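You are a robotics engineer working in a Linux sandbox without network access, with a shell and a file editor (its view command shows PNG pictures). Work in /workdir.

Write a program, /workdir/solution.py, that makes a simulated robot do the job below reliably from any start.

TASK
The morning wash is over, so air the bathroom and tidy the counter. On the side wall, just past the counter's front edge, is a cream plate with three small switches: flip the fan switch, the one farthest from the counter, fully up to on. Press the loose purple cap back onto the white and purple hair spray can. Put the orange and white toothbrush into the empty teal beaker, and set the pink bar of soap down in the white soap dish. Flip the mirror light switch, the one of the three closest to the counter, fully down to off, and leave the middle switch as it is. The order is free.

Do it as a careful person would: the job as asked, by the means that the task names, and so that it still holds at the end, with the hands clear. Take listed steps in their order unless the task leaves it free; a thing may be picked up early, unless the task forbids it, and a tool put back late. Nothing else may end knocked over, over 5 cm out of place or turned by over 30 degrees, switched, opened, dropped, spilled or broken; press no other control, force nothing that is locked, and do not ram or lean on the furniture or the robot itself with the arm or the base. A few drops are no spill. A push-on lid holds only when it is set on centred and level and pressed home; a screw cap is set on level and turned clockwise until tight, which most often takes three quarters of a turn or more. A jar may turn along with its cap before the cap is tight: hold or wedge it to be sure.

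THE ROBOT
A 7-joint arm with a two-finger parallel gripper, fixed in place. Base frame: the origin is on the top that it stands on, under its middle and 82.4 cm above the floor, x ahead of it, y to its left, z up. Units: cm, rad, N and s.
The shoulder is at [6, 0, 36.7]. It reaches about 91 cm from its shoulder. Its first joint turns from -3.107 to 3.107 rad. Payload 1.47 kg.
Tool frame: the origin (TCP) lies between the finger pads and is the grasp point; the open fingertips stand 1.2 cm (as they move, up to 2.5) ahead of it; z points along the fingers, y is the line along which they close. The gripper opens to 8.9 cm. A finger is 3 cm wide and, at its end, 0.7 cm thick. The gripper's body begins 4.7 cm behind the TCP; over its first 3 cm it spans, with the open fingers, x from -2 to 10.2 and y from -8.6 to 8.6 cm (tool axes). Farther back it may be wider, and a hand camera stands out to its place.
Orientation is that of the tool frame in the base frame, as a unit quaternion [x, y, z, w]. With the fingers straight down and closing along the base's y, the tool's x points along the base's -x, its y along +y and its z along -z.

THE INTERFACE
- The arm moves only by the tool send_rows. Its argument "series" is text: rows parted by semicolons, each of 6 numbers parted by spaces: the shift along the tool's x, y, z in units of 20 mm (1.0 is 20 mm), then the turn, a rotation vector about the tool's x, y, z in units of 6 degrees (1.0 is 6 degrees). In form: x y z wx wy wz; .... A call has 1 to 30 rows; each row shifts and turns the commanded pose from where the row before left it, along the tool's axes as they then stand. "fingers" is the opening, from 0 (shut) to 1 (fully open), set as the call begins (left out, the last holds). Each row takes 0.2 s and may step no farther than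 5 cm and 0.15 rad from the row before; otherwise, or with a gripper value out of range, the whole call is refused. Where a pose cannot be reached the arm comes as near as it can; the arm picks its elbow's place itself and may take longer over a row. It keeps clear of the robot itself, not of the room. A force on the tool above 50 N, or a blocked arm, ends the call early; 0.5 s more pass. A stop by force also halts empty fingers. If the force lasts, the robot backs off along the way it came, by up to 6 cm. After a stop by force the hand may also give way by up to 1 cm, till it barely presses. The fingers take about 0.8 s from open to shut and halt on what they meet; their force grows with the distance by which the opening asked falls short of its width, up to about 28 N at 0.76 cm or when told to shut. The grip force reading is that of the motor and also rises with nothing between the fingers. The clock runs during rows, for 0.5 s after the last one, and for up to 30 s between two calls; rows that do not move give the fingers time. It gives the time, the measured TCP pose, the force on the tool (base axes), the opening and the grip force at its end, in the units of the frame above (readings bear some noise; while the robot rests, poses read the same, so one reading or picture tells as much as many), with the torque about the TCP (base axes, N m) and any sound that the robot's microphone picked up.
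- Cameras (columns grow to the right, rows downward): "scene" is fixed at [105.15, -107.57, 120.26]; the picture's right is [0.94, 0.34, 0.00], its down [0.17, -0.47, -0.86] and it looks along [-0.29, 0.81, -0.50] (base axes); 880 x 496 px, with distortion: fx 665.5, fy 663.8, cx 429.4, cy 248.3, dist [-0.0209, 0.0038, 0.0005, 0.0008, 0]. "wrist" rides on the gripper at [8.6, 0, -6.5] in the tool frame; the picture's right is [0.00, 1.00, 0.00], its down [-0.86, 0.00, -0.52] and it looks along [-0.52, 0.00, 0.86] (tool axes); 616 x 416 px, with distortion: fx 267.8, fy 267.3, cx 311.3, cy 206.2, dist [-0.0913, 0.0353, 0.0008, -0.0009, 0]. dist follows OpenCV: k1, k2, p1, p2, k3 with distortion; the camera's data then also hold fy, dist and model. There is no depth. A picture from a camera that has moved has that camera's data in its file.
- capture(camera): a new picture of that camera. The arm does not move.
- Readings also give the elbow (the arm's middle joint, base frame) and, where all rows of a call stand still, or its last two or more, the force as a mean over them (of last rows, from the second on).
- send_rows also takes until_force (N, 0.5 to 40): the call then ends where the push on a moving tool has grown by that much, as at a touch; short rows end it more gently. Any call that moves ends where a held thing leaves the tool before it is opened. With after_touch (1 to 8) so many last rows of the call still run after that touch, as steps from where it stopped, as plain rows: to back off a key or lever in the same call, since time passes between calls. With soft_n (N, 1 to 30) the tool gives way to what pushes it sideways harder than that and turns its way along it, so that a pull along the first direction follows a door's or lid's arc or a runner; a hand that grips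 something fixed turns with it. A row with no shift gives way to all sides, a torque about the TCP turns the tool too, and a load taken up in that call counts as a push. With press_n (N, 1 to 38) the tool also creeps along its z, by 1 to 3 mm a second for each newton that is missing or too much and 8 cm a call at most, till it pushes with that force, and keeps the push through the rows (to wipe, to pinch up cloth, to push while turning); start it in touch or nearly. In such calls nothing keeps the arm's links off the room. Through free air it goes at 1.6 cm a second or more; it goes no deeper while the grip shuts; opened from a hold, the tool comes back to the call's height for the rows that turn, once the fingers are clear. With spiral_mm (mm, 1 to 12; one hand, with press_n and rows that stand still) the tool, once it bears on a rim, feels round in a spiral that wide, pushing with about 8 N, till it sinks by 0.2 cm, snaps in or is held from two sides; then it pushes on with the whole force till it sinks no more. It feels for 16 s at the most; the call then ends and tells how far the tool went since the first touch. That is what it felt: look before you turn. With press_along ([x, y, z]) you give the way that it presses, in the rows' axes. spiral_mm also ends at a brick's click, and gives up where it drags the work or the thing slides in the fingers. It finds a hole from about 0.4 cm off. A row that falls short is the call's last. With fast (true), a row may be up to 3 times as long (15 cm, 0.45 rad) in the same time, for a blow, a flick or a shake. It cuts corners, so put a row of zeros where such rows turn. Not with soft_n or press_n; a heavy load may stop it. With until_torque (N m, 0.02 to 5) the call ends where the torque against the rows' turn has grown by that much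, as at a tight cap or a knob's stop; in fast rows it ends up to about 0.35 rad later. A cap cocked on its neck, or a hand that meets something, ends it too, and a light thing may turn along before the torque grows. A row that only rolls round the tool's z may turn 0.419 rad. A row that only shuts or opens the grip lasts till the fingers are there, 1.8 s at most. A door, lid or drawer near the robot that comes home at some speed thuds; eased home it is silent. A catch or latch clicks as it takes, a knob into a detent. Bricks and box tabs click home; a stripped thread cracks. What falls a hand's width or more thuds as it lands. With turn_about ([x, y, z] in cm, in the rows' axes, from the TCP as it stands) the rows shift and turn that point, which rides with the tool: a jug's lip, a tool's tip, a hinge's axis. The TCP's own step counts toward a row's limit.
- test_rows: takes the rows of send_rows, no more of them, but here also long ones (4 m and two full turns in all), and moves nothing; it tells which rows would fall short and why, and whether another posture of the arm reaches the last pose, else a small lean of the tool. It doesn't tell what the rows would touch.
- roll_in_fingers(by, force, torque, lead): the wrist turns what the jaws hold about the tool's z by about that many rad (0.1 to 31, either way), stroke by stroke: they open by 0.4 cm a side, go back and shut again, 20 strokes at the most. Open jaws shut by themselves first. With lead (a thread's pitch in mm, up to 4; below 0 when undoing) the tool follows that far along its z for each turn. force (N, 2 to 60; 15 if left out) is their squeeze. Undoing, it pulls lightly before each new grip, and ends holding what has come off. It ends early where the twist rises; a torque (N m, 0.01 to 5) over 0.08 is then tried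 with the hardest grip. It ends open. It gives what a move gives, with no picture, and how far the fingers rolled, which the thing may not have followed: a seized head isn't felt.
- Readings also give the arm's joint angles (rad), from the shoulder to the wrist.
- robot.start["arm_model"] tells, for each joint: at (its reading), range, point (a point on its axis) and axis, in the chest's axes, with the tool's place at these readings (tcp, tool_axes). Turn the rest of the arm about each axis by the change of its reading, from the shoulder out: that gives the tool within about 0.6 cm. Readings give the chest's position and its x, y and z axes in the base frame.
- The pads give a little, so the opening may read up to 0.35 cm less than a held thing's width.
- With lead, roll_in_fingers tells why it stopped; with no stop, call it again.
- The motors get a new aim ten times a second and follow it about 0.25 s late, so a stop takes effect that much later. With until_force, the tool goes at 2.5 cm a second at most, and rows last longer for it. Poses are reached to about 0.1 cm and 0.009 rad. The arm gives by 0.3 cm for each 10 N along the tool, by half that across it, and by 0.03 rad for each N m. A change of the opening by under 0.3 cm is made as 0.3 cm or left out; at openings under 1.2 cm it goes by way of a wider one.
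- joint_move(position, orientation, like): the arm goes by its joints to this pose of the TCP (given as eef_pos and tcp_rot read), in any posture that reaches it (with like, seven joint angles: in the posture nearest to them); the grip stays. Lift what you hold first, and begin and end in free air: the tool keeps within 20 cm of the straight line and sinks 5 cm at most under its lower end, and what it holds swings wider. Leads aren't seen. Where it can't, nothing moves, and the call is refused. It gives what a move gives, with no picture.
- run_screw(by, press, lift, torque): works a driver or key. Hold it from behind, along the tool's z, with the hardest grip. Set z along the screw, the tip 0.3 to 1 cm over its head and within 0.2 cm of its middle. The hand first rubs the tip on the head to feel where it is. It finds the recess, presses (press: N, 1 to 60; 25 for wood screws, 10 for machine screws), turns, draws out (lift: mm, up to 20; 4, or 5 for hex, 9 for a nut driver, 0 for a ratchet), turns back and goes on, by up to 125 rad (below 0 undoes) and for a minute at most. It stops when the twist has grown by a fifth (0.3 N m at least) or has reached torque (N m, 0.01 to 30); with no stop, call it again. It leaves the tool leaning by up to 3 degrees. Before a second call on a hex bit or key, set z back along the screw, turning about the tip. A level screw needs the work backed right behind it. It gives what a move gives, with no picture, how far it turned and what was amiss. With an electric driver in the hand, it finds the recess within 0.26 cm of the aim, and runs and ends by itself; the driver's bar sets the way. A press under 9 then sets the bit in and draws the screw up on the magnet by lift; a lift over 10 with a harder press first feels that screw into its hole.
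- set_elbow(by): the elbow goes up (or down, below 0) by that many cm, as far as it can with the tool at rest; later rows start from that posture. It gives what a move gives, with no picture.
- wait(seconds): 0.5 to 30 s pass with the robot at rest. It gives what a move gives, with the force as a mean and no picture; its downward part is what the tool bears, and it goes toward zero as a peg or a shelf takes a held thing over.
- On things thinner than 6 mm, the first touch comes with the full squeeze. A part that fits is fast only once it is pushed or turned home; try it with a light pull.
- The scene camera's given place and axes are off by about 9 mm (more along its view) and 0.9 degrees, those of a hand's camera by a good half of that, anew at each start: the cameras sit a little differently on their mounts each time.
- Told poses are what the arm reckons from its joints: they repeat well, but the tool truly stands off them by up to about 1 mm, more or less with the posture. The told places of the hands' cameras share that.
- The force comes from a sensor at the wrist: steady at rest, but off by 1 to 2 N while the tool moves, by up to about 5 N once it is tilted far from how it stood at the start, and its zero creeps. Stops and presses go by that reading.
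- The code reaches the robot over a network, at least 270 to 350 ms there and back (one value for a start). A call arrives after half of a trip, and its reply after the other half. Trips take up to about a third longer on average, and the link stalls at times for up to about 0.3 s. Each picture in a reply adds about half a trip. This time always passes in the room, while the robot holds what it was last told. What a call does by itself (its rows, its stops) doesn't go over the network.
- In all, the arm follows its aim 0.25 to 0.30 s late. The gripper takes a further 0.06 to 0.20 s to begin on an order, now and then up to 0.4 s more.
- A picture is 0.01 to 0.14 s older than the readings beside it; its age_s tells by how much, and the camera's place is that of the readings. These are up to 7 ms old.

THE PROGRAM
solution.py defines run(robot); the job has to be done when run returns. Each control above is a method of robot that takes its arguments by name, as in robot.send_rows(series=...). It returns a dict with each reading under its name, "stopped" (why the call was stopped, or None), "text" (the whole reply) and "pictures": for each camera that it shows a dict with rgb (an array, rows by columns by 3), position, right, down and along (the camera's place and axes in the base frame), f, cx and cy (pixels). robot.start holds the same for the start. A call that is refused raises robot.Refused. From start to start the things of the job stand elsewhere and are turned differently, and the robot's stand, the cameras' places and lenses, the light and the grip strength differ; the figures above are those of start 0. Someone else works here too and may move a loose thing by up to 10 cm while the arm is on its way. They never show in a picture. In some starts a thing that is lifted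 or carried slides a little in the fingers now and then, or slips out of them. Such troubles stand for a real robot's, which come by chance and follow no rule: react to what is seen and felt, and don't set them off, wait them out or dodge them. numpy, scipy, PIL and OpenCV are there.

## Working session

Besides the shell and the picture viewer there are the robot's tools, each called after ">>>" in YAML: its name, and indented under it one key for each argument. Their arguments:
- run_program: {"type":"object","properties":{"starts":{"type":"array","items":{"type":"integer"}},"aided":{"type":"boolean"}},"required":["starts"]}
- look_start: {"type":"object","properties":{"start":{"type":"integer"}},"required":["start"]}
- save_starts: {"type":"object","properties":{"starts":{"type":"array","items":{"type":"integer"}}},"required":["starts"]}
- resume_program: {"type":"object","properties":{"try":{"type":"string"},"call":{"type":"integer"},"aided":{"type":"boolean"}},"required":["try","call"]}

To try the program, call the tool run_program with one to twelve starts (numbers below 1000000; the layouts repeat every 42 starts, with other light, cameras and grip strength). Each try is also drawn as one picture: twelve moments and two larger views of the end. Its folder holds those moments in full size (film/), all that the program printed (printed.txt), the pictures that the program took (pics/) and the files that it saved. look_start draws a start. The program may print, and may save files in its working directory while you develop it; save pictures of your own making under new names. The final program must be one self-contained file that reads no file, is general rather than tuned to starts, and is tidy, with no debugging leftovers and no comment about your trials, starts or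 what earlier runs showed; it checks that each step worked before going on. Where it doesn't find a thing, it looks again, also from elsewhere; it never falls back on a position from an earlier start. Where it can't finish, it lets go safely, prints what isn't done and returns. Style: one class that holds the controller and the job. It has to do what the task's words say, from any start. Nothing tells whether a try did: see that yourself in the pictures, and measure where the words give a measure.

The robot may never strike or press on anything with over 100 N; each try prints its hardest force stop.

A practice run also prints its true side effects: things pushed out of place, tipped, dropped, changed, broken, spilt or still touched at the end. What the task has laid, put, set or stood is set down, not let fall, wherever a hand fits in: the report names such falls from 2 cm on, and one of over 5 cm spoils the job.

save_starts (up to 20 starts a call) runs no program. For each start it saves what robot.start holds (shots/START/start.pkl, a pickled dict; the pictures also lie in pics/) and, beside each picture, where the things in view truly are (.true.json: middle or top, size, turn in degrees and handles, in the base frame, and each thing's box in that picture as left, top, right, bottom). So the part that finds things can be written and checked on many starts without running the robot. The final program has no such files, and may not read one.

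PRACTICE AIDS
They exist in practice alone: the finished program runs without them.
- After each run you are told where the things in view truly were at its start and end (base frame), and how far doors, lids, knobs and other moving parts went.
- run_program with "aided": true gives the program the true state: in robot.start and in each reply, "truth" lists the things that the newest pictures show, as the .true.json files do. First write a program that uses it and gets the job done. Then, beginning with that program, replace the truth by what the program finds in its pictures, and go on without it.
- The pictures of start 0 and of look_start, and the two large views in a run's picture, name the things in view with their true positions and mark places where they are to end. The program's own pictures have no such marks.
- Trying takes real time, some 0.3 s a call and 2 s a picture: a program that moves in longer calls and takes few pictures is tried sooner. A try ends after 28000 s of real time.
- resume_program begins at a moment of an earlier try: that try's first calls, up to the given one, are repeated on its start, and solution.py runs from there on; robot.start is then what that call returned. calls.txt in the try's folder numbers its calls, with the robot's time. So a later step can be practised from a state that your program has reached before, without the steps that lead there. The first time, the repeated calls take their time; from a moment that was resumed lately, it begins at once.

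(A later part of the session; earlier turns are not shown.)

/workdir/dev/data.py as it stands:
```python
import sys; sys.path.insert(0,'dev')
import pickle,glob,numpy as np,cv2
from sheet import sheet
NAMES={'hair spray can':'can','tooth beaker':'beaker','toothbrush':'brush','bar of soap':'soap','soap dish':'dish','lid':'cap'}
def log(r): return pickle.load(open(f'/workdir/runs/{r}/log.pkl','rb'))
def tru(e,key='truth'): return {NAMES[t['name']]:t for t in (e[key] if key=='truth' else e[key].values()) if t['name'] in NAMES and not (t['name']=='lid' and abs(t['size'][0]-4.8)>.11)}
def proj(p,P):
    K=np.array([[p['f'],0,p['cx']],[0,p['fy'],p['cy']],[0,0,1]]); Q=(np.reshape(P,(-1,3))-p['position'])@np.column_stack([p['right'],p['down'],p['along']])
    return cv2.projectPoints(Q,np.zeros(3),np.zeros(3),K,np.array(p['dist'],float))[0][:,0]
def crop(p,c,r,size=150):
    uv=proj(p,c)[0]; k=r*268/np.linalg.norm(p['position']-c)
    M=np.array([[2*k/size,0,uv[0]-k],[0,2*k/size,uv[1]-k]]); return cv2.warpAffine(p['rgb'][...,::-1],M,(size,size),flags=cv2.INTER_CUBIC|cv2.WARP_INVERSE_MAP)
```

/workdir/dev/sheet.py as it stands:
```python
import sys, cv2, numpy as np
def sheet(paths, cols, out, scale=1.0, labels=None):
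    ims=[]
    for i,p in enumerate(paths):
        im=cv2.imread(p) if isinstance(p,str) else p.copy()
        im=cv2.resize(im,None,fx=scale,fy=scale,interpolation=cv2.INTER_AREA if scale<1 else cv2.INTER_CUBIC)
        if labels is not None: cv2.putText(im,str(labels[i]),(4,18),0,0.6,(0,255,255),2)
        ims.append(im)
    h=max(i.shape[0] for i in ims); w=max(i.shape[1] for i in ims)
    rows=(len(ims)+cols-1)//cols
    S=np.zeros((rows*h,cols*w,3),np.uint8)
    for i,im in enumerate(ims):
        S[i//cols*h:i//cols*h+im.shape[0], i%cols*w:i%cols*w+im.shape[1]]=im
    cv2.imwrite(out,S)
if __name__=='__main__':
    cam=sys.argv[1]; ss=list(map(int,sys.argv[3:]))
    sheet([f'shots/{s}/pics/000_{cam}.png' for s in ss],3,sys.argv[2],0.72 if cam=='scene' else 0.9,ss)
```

View /workdir/view/a.png

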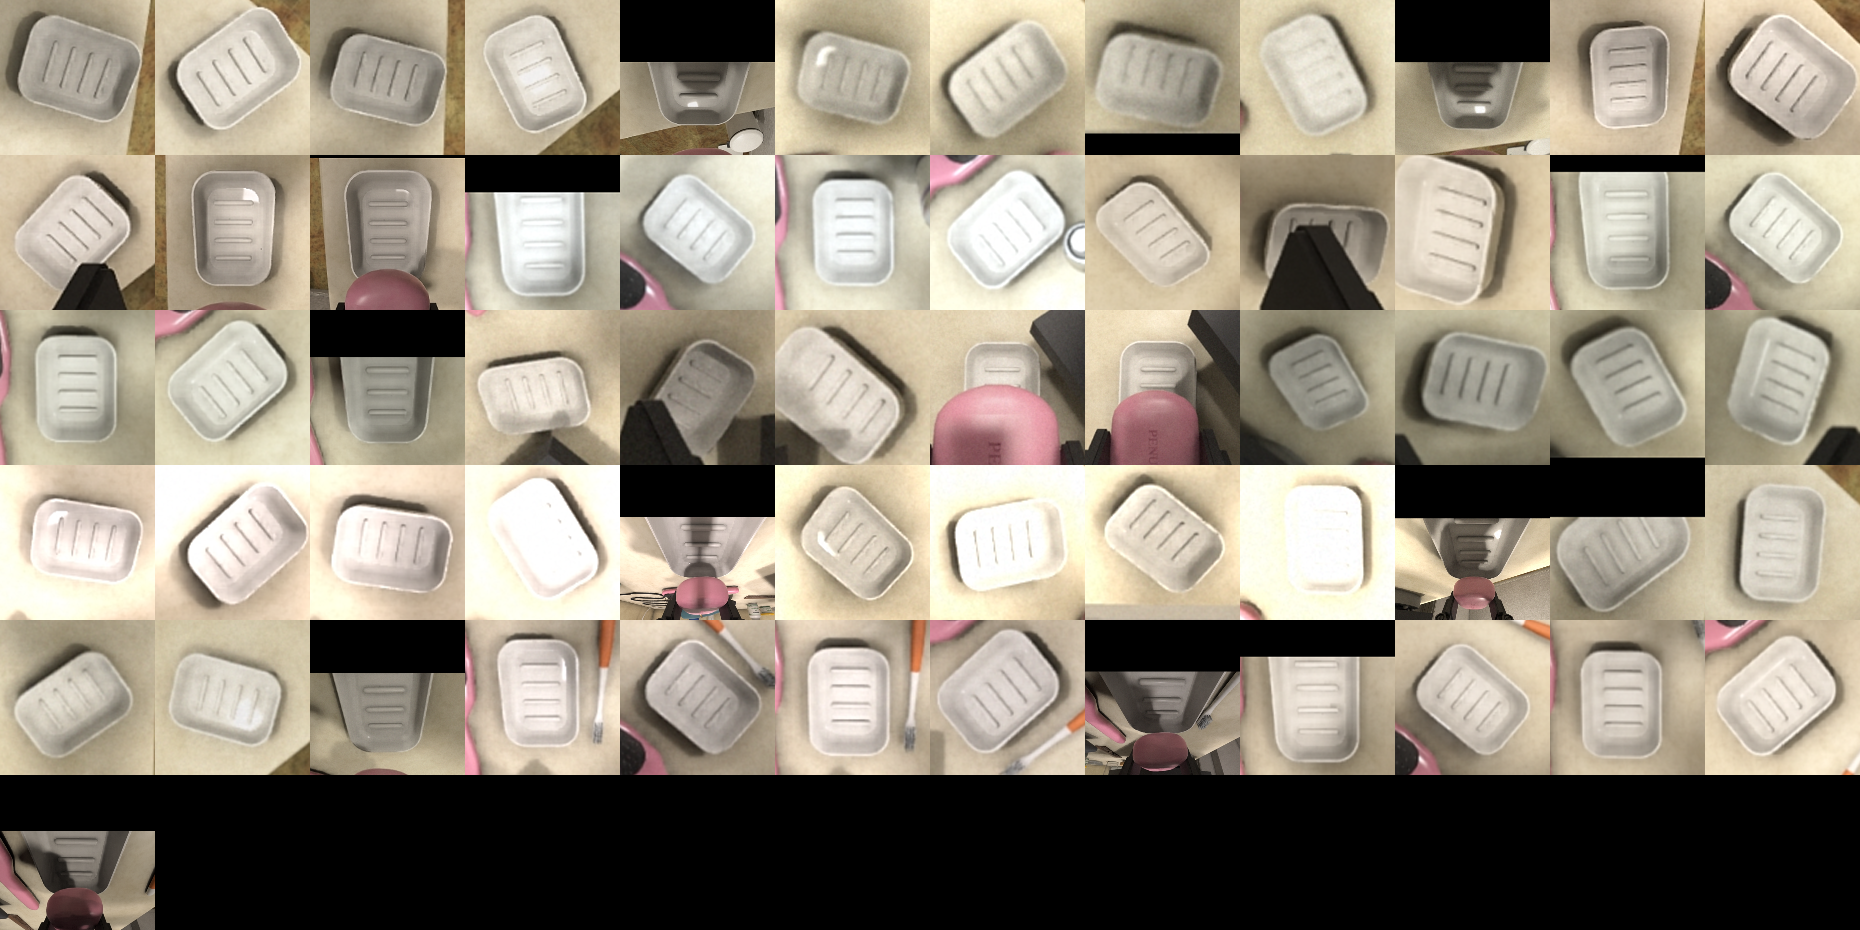

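```bash
cd /workdir && python3 - <<'E'
import sys; sys.path.insert(0,'dev')
from data import *
ims=[]
for s in (10,11,14,22,40,6):
    L=log(f'024_start{s}'); k=[i for i,e in enumerate(L) if e['name']=='sight beaker']
    for i in (k[0],k[-1],k[-1]+1,k[-1]+2): ims.append(cv2.resize(L[i]['pic']['rgb'][...,::-1],None,fx=.38,fy=.38,interpolation=cv2.INTER_AREA))
    print(s,L[k[0]]['grip'][0].round(1),L[k[0]]['grip'][1][:,0].round(2),L[k[0]]['tool'][1][2].round(2))
sheet(ims,8,'view/a.png'); ims=[]
for s in (10,11,14,17,22,32,36,21):
    L=log(f'024_start{s}'); k=[e for e in L if e['name']=='lever']
    for e in (k[0],k[-1]): ims.append(crop(e['pic'],np.array(e['all']['fan switch']['pivot'])+4.6*np.array(e['all']['fan switch']['axis']),9.5,234))
sheet(ims,8,'view/b.png'); cv2.imwrite('view/a.png',np.vstack([cv2.imread('view/a.png'),cv2.imread('view/b.png')]))
E
```

```text
10 [ 3.1 -0.   5.1] [-0.87  0.   -0.5 ] [-0.75 -0.   -0.66]
11 [4.  0.  2.5] [-1.  0.  0.] [-0.98  0.   -0.2 ]
14 [-3.5 -0.   4.4] [ 0.94  0.   -0.34] [ 0.94  0.   -0.34]
22 [-5.   0.   2.6] [1. 0. 0.] [ 0.98 -0.   -0.2 ]
40 [3.  0.  5.1] [-0.87  0.   -0.5 ] [-0.75  0.   -0.66]
6 [3.5 0.  4.3] [-0.94  0.   -0.34] [-0.85  0.   -0.52]
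```

View /workdir/view/a.png

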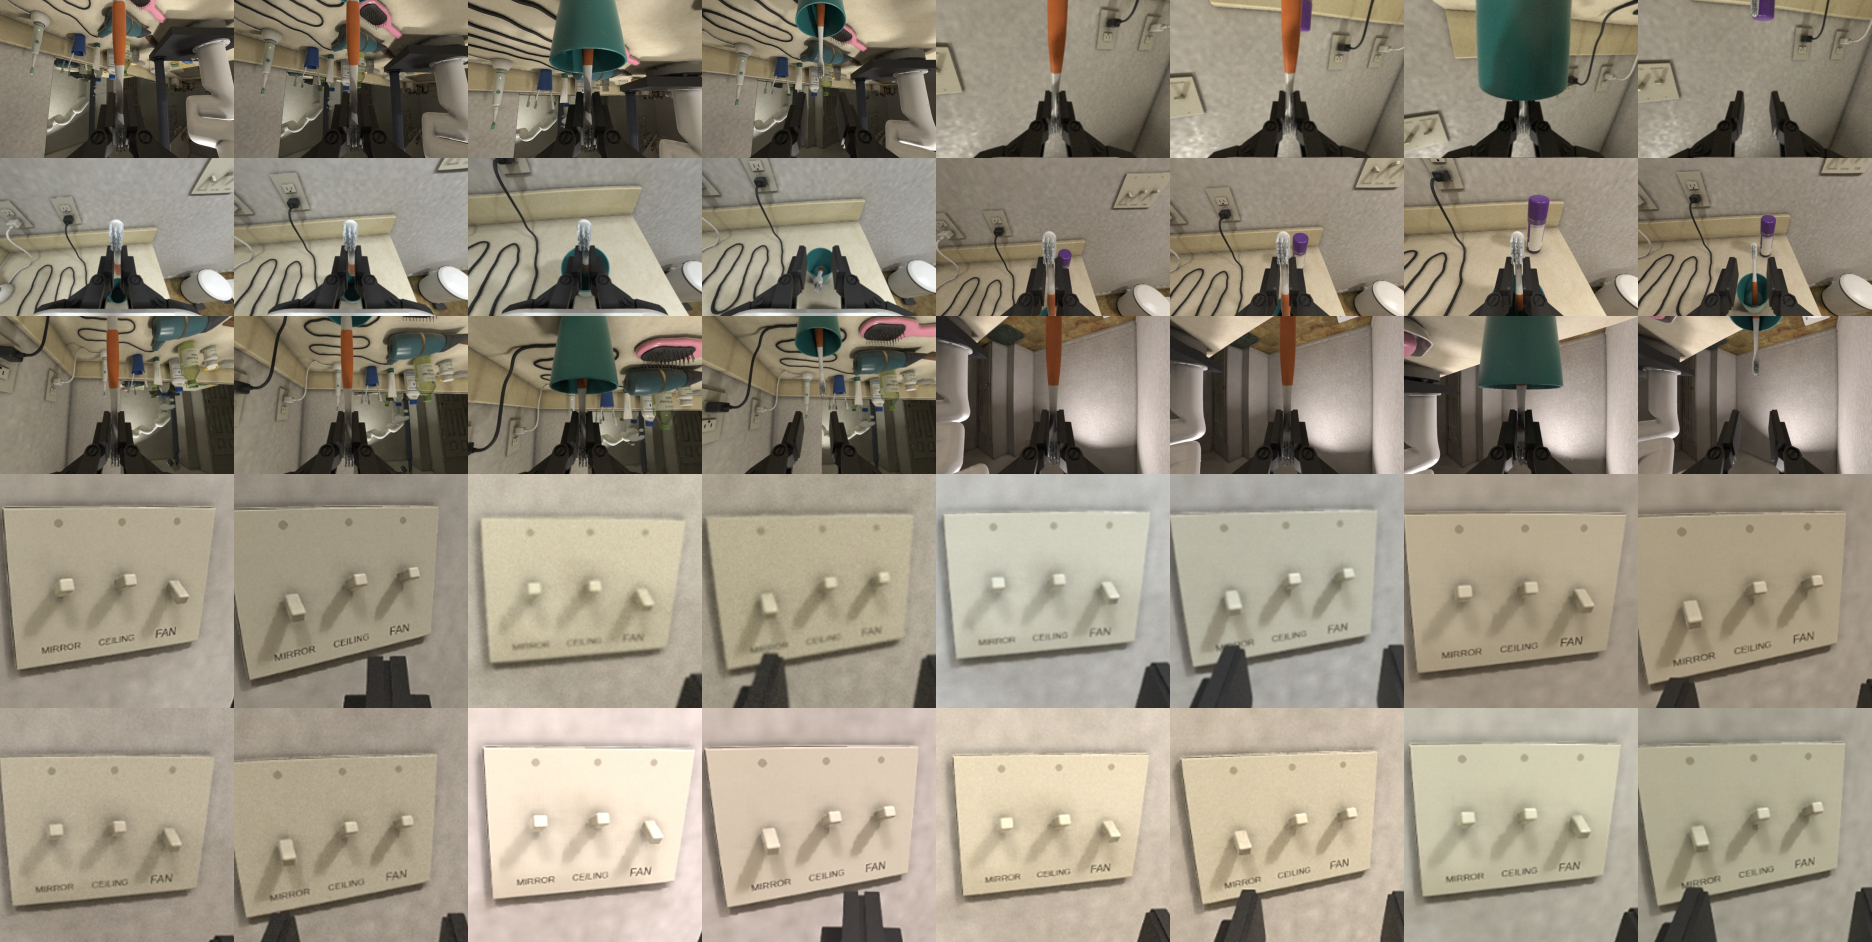

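```bash
cd /workdir && ls && cat src/a_base.py
```

```text
__pycache__
dev
mk.sh
old
pics
runs
shots
solution.py
src
start0
view
"""Air the bathroom and tidy the counter: two switches, the spray can's cap, the soap and the toothbrush.

Lengths are in cm and angles in rad. A pose is a pair (position, rotation matrix) in the base frame.
The room frame lies on the counter's level under the middle switch: x points into the side wall and
y runs along that wall toward the counter.
"""
import itertools

import cv2
import numpy as np
from scipy.ndimage import map_coordinates
from scipy.optimize import least_squares
from scipy.spatial.transform import Rotation

UP = np.array([0.0, 0.0, 1.0])
FLAT = np.array([1.0, 1.0, 0.0])

# The robot.
SHOULDER = np.array([6.0, 0.0, 36.7])
UPPER_ARM = np.array([5.25, 0.0, 29.3])
FOREARM = np.array([-7.75, 0.0, 34.25])
HAND = np.array([-7.6, 0.0, 24.68])
STRAIGHT_ELBOW = 0.3998
LIMITS = np.array([[-3.05, 3.05], [-2.02, 2.05], [-3.05, 3.05], [-0.05, 3.06], [-3.05, 3.05], [-1.65, 3.10],
                   [-3.05, 3.05]])
FULL_GAP = 8.9
FULL_STRETCH = 94.0
CAMERA_PLACE = np.array([8.6, 0.0, -6.5])
CAMERA_LEAN = 0.542
STAND = ((-14.3, -14.0, -9), (14.3, 22.5, 10.5))

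# The room, in its own frame. The hand keeps out of the boxes: wall, backsplash, sockets and the things at the back.
COUNTER_EDGE = 16.2
KEEP_OUT = (((0.6, -200, -200), (200, 200, 200)), ((-1.3, COUNTER_EDGE, -9), (9, 200, 10)),
            ((-5.5, 50, -9), (9, 200, 22)), ((-59, 43.5, -9), (-33, 200, 4.2)), ((-62, 52, -9), (-36, 200, 9)),
            ((-200, 64, -9), (9, 200, 24)))
SWITCH_PITCH = 4.6
LEVER_LENGTH = 2.24
LEVER_SWING = 0.454

# The loose things: half length, half width and height. The toothbrush has its head at +x.
SIZE = {"cap": (2.4, 2.4, 4.3), "can": (2.4, 2.4, 15.4), "beaker": (3.65, 3.65, 10.0),
        "soap": (4.35, 2.85, 3.0), "dish": (6.25, 4.5, 2.4), "brush": (9.5, 0.75, 1.7)}
ROUND = ("cap", "can", "beaker")
CAP_SEAT = 12.3
DISH_FLOOR = 0.9
BEAKER_FLOOR = 0.4
HOME = {"cap": "can", "soap": "dish", "brush": "beaker"}
# The opening on the way to each thing, the one that lets it go, and those that tell that it is held.
APPROACH_GAP = {"cap": 6.4, "soap": 7.2, "brush": 2.8, "beaker": FULL_GAP}
RELEASE_GAP = {"cap": 6.2, "soap": 5.95, "brush": 3.0, "beaker": 8.6}
HELD_GAP = {"cap": (4.1, 5.1), "soap": (4.9, 6.1), "brush": (0.25, 1.7), "beaker": (6.0, 7.6)}
# The hand and its load travel above this height. Things that are to stay are shifted by no more than NUDGE.
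CRUISE = 19.0
NUDGE = 3.8


class Setback(Exception):
    """A step went wrong, or things are no longer as they were planned for."""


def unit(v):
    v = np.asarray(v, float)
    return v / np.linalg.norm(v, axis=-1, keepdims=True)


def wrap(angle):
    return (angle + np.pi) % (2 * np.pi) - np.pi


def grid(*axes):
    return [a.ravel() for a in np.meshgrid(*axes, indexing="ij")]


def spin(axis, angle):
    """Rotation matrices about the axis numbered 0, 1 or 2."""
    angle = np.asarray(angle, float)
    i, j = (axis + 1) % 3, (axis + 2) % 3
    R = np.zeros(angle.shape + (3, 3))
    R[..., axis, axis] = 1
    R[..., i, i] = R[..., j, j] = np.cos(angle)
    R[..., j, i] = np.sin(angle)
    R[..., i, j] = -np.sin(angle)
    return R


def turned(vector):
    return Rotation.from_rotvec(vector).as_matrix()


def turn_between(first, second):
    return Rotation.from_matrix(first.T @ second).as_rotvec()


def frame(z, x):
    z = unit(z)
    x = unit(x - z * (x @ z))
    return np.column_stack([x, np.cross(z, x), z])


def pointing(yaw, tilt):
    """Fingers down with the camera on the side of yaw, then swung toward that side by tilt."""
    return spin(2, yaw) @ spin(1, -np.asarray(tilt)) @ np.diag([1.0, -1.0, -1.0])


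def compose(outer, inner):
    return outer[0] + (outer[1] @ inner[0][..., None])[..., 0], outer[1] @ inner[1]


def invert(pose):
    return -pose[1].T @ pose[0], pose[1].T


def stacked(poses):
    return tuple(np.array(part) for part in zip(*poses))


def picked(poses, index):
    return poses[0][index], poses[1][index]


def raised(pose, height):
    return pose[0] + np.multiply.outer(height, UP), pose[1]


def bearing(point):
    return np.arctan2(point[..., 1], point[..., 0] - SHOULDER[0])


def heading(R):
    return np.arctan2(R[1, 0], R[0, 0])


def arm_at(q):
    """The tool's position and orientation, the elbow and the wrist at the joint angles q."""
    turns = list(itertools.accumulate((spin(1 if i % 2 else 2, q[..., i]) for i in range(7)), np.matmul))
    elbow = SHOULDER + turns[2] @ UPPER_ARM
    wrist = elbow + turns[3] @ FOREARM
    return wrist + turns[5] @ HAND, turns[6] @ spin(2, np.pi), elbow, wrist


def postures(p, R, samples=41):
    """For each tool pose the most relaxed joint angles, and their strain (inf: out of reach)."""
    q7 = np.linspace(-2.9, 2.9, samples)
    R6 = R[:, None] @ spin(2, -q7 - np.pi)
    wrist = p[:, None] - R6 @ HAND - SHOULDER
    upper, fore = np.linalg.norm(UPPER_ARM), np.linalg.norm(FOREARM)
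    bend = ((wrist ** 2).sum(-1) - upper ** 2 - fore ** 2) / (2 * upper * fore)
    q4 = STRAIGHT_ELBOW + np.arccos(np.clip(bend, -1, 1))
    in_forearm = spin(1, -q4) @ UPPER_ARM + FOREARM
    in_hand = np.einsum("...ji,...j->...i", R6, wrist)
    sine = -in_hand[..., 1] / in_forearm[..., 0]
    possible = np.tile((abs(bend) <= 1) & (abs(sine) <= 1), 4)
    twist = np.arcsin(np.clip(sine, -1, 1))
    angles = []
    for q5 in (twist, wrap(np.pi - twist)):
        q6 = wrap(np.arctan2(in_forearm[..., 0] * np.cos(q5), in_forearm[..., 2])
                  - np.arctan2(in_hand[..., 0], in_hand[..., 2]))
        R3 = R6 @ spin(1, -q6) @ spin(2, -q5) @ spin(1, -q4)
        for s in (1, -1):
            q1 = np.arctan2(s * R3[..., 1, 2], s * R3[..., 0, 2])
            q2 = s * np.arccos(np.clip(R3[..., 2, 2], -1, 1))
            q3 = np.arctan2(s * R3[..., 2, 1], -s * R3[..., 2, 0])
            angles.append(np.stack([q1, q2, q3, q4, q5, q6, q7 + 0 * q4], -1))
    q = np.concatenate(angles, 1)
    margin = np.minimum(q - LIMITS[:, 0], LIMITS[:, 1] - q).min(-1)
    strain = (0.5 * wrap(q[..., 0] - bearing(p)[:, None]) ** 2 + q ** 2 @ [0, 0, 0.5, 0, 0.2, 0, 0.05]
              + 4 * np.clip(0.4 - margin, 0, 1) + 5 * np.clip(0.85 - q[..., 3], 0, 1))
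    strain[~possible | (margin < 0.05)] = np.inf
    return q[np.arange(len(p)), strain.argmin(1)], strain.min(1)


def fingertip(gap):
    """How far the fingertips stand ahead of the TCP at this opening."""
    return np.sqrt(5.5 ** 2 - (gap / 2 - 0.87) ** 2) - 2.96


def finger_balls(gap):
    """Balls (x, y, z, radius) that fill the fingers, in the tool frame."""
    tip = fingertip(gap)
    return np.array([(x, s * (gap / 2 + 0.35), tip - 0.35, 0.35) for s in (1, -1) for x in (-1.15, 0, 1.15)]
                    + [(x, s * (gap / 2 + 0.6), tip - z, 0.65) for s in (1, -1) for x in (-0.9, 0.9)
                       for z in (1.7, 3.0, 4.3)])


def hand_balls(gap):
    """Balls that fill the rest of the hand: links, body, camera and wrist."""
    tip = fingertip(gap)
    balls = [(0, s * (gap / 2 + y), tip - z, 1.3) for s in (1, -1) for y, z in ((1.1, 5.2), (2.1, 6.6), (3.1, 8.0))]
    for z, half in ((-5.2, 1.8), (-8, 2.3), (-11, 2.9), (-14, 3.2)):
        balls += [(x, y, z, 0.5) for x in (-half, half) for y in (-4.6, -2.3, 0, 2.3, 4.6)]
        balls += [(0, y, z, 0.5) for y in (-4.7, 4.7)]
    balls += [(-4.8, y, z, 1.0) for y in (-1.2, 1.2) for z in (-8.7, -11)]
    balls += [(9.2, 0, -7.5, 1.9), (6.3, 0, -9.7, 1.2), (0, -4.6, -16.5, 1.2)] + [(0, 0, z, 4.0) for z in (-17, -21, -25)]
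    return np.array(balls)


def thing_balls(name):
    """Balls that fill a loose thing, in its own frame."""
    length, width, height = SIZE[name]
    if name == "brush":
        return np.array([(x, 0, 0.7, 0.7) for x in np.linspace(-8.8, 8.8, 12)])
    around = np.arange(12) * np.pi / 6
    bulge = 1.0 if name in ROUND else 0.6
    x, y = (np.sign(v) * abs(v) ** bulge for v in (np.cos(around), np.sin(around)))
    return np.array([((length - 0.5) * a, (width - 0.5) * b, z, 0.5) for a, b in zip(x, y) for z in (0.5, height - 0.5)])


def box_distance(points, low, high):
    d = np.maximum(np.asarray(low) - points, points - np.asarray(high))
    return np.linalg.norm(np.maximum(d, 0), axis=-1) + np.minimum(d.max(-1), 0)


def post_distance(points, foot, radius, top):
    side = np.hypot(points[..., 0] - foot[0], points[..., 1] - foot[1]) - radius
    above = points[..., 2] - top
    return np.hypot(np.maximum(side, 0), np.maximum(above, 0)) + np.minimum(np.maximum(side, above), 0)
```

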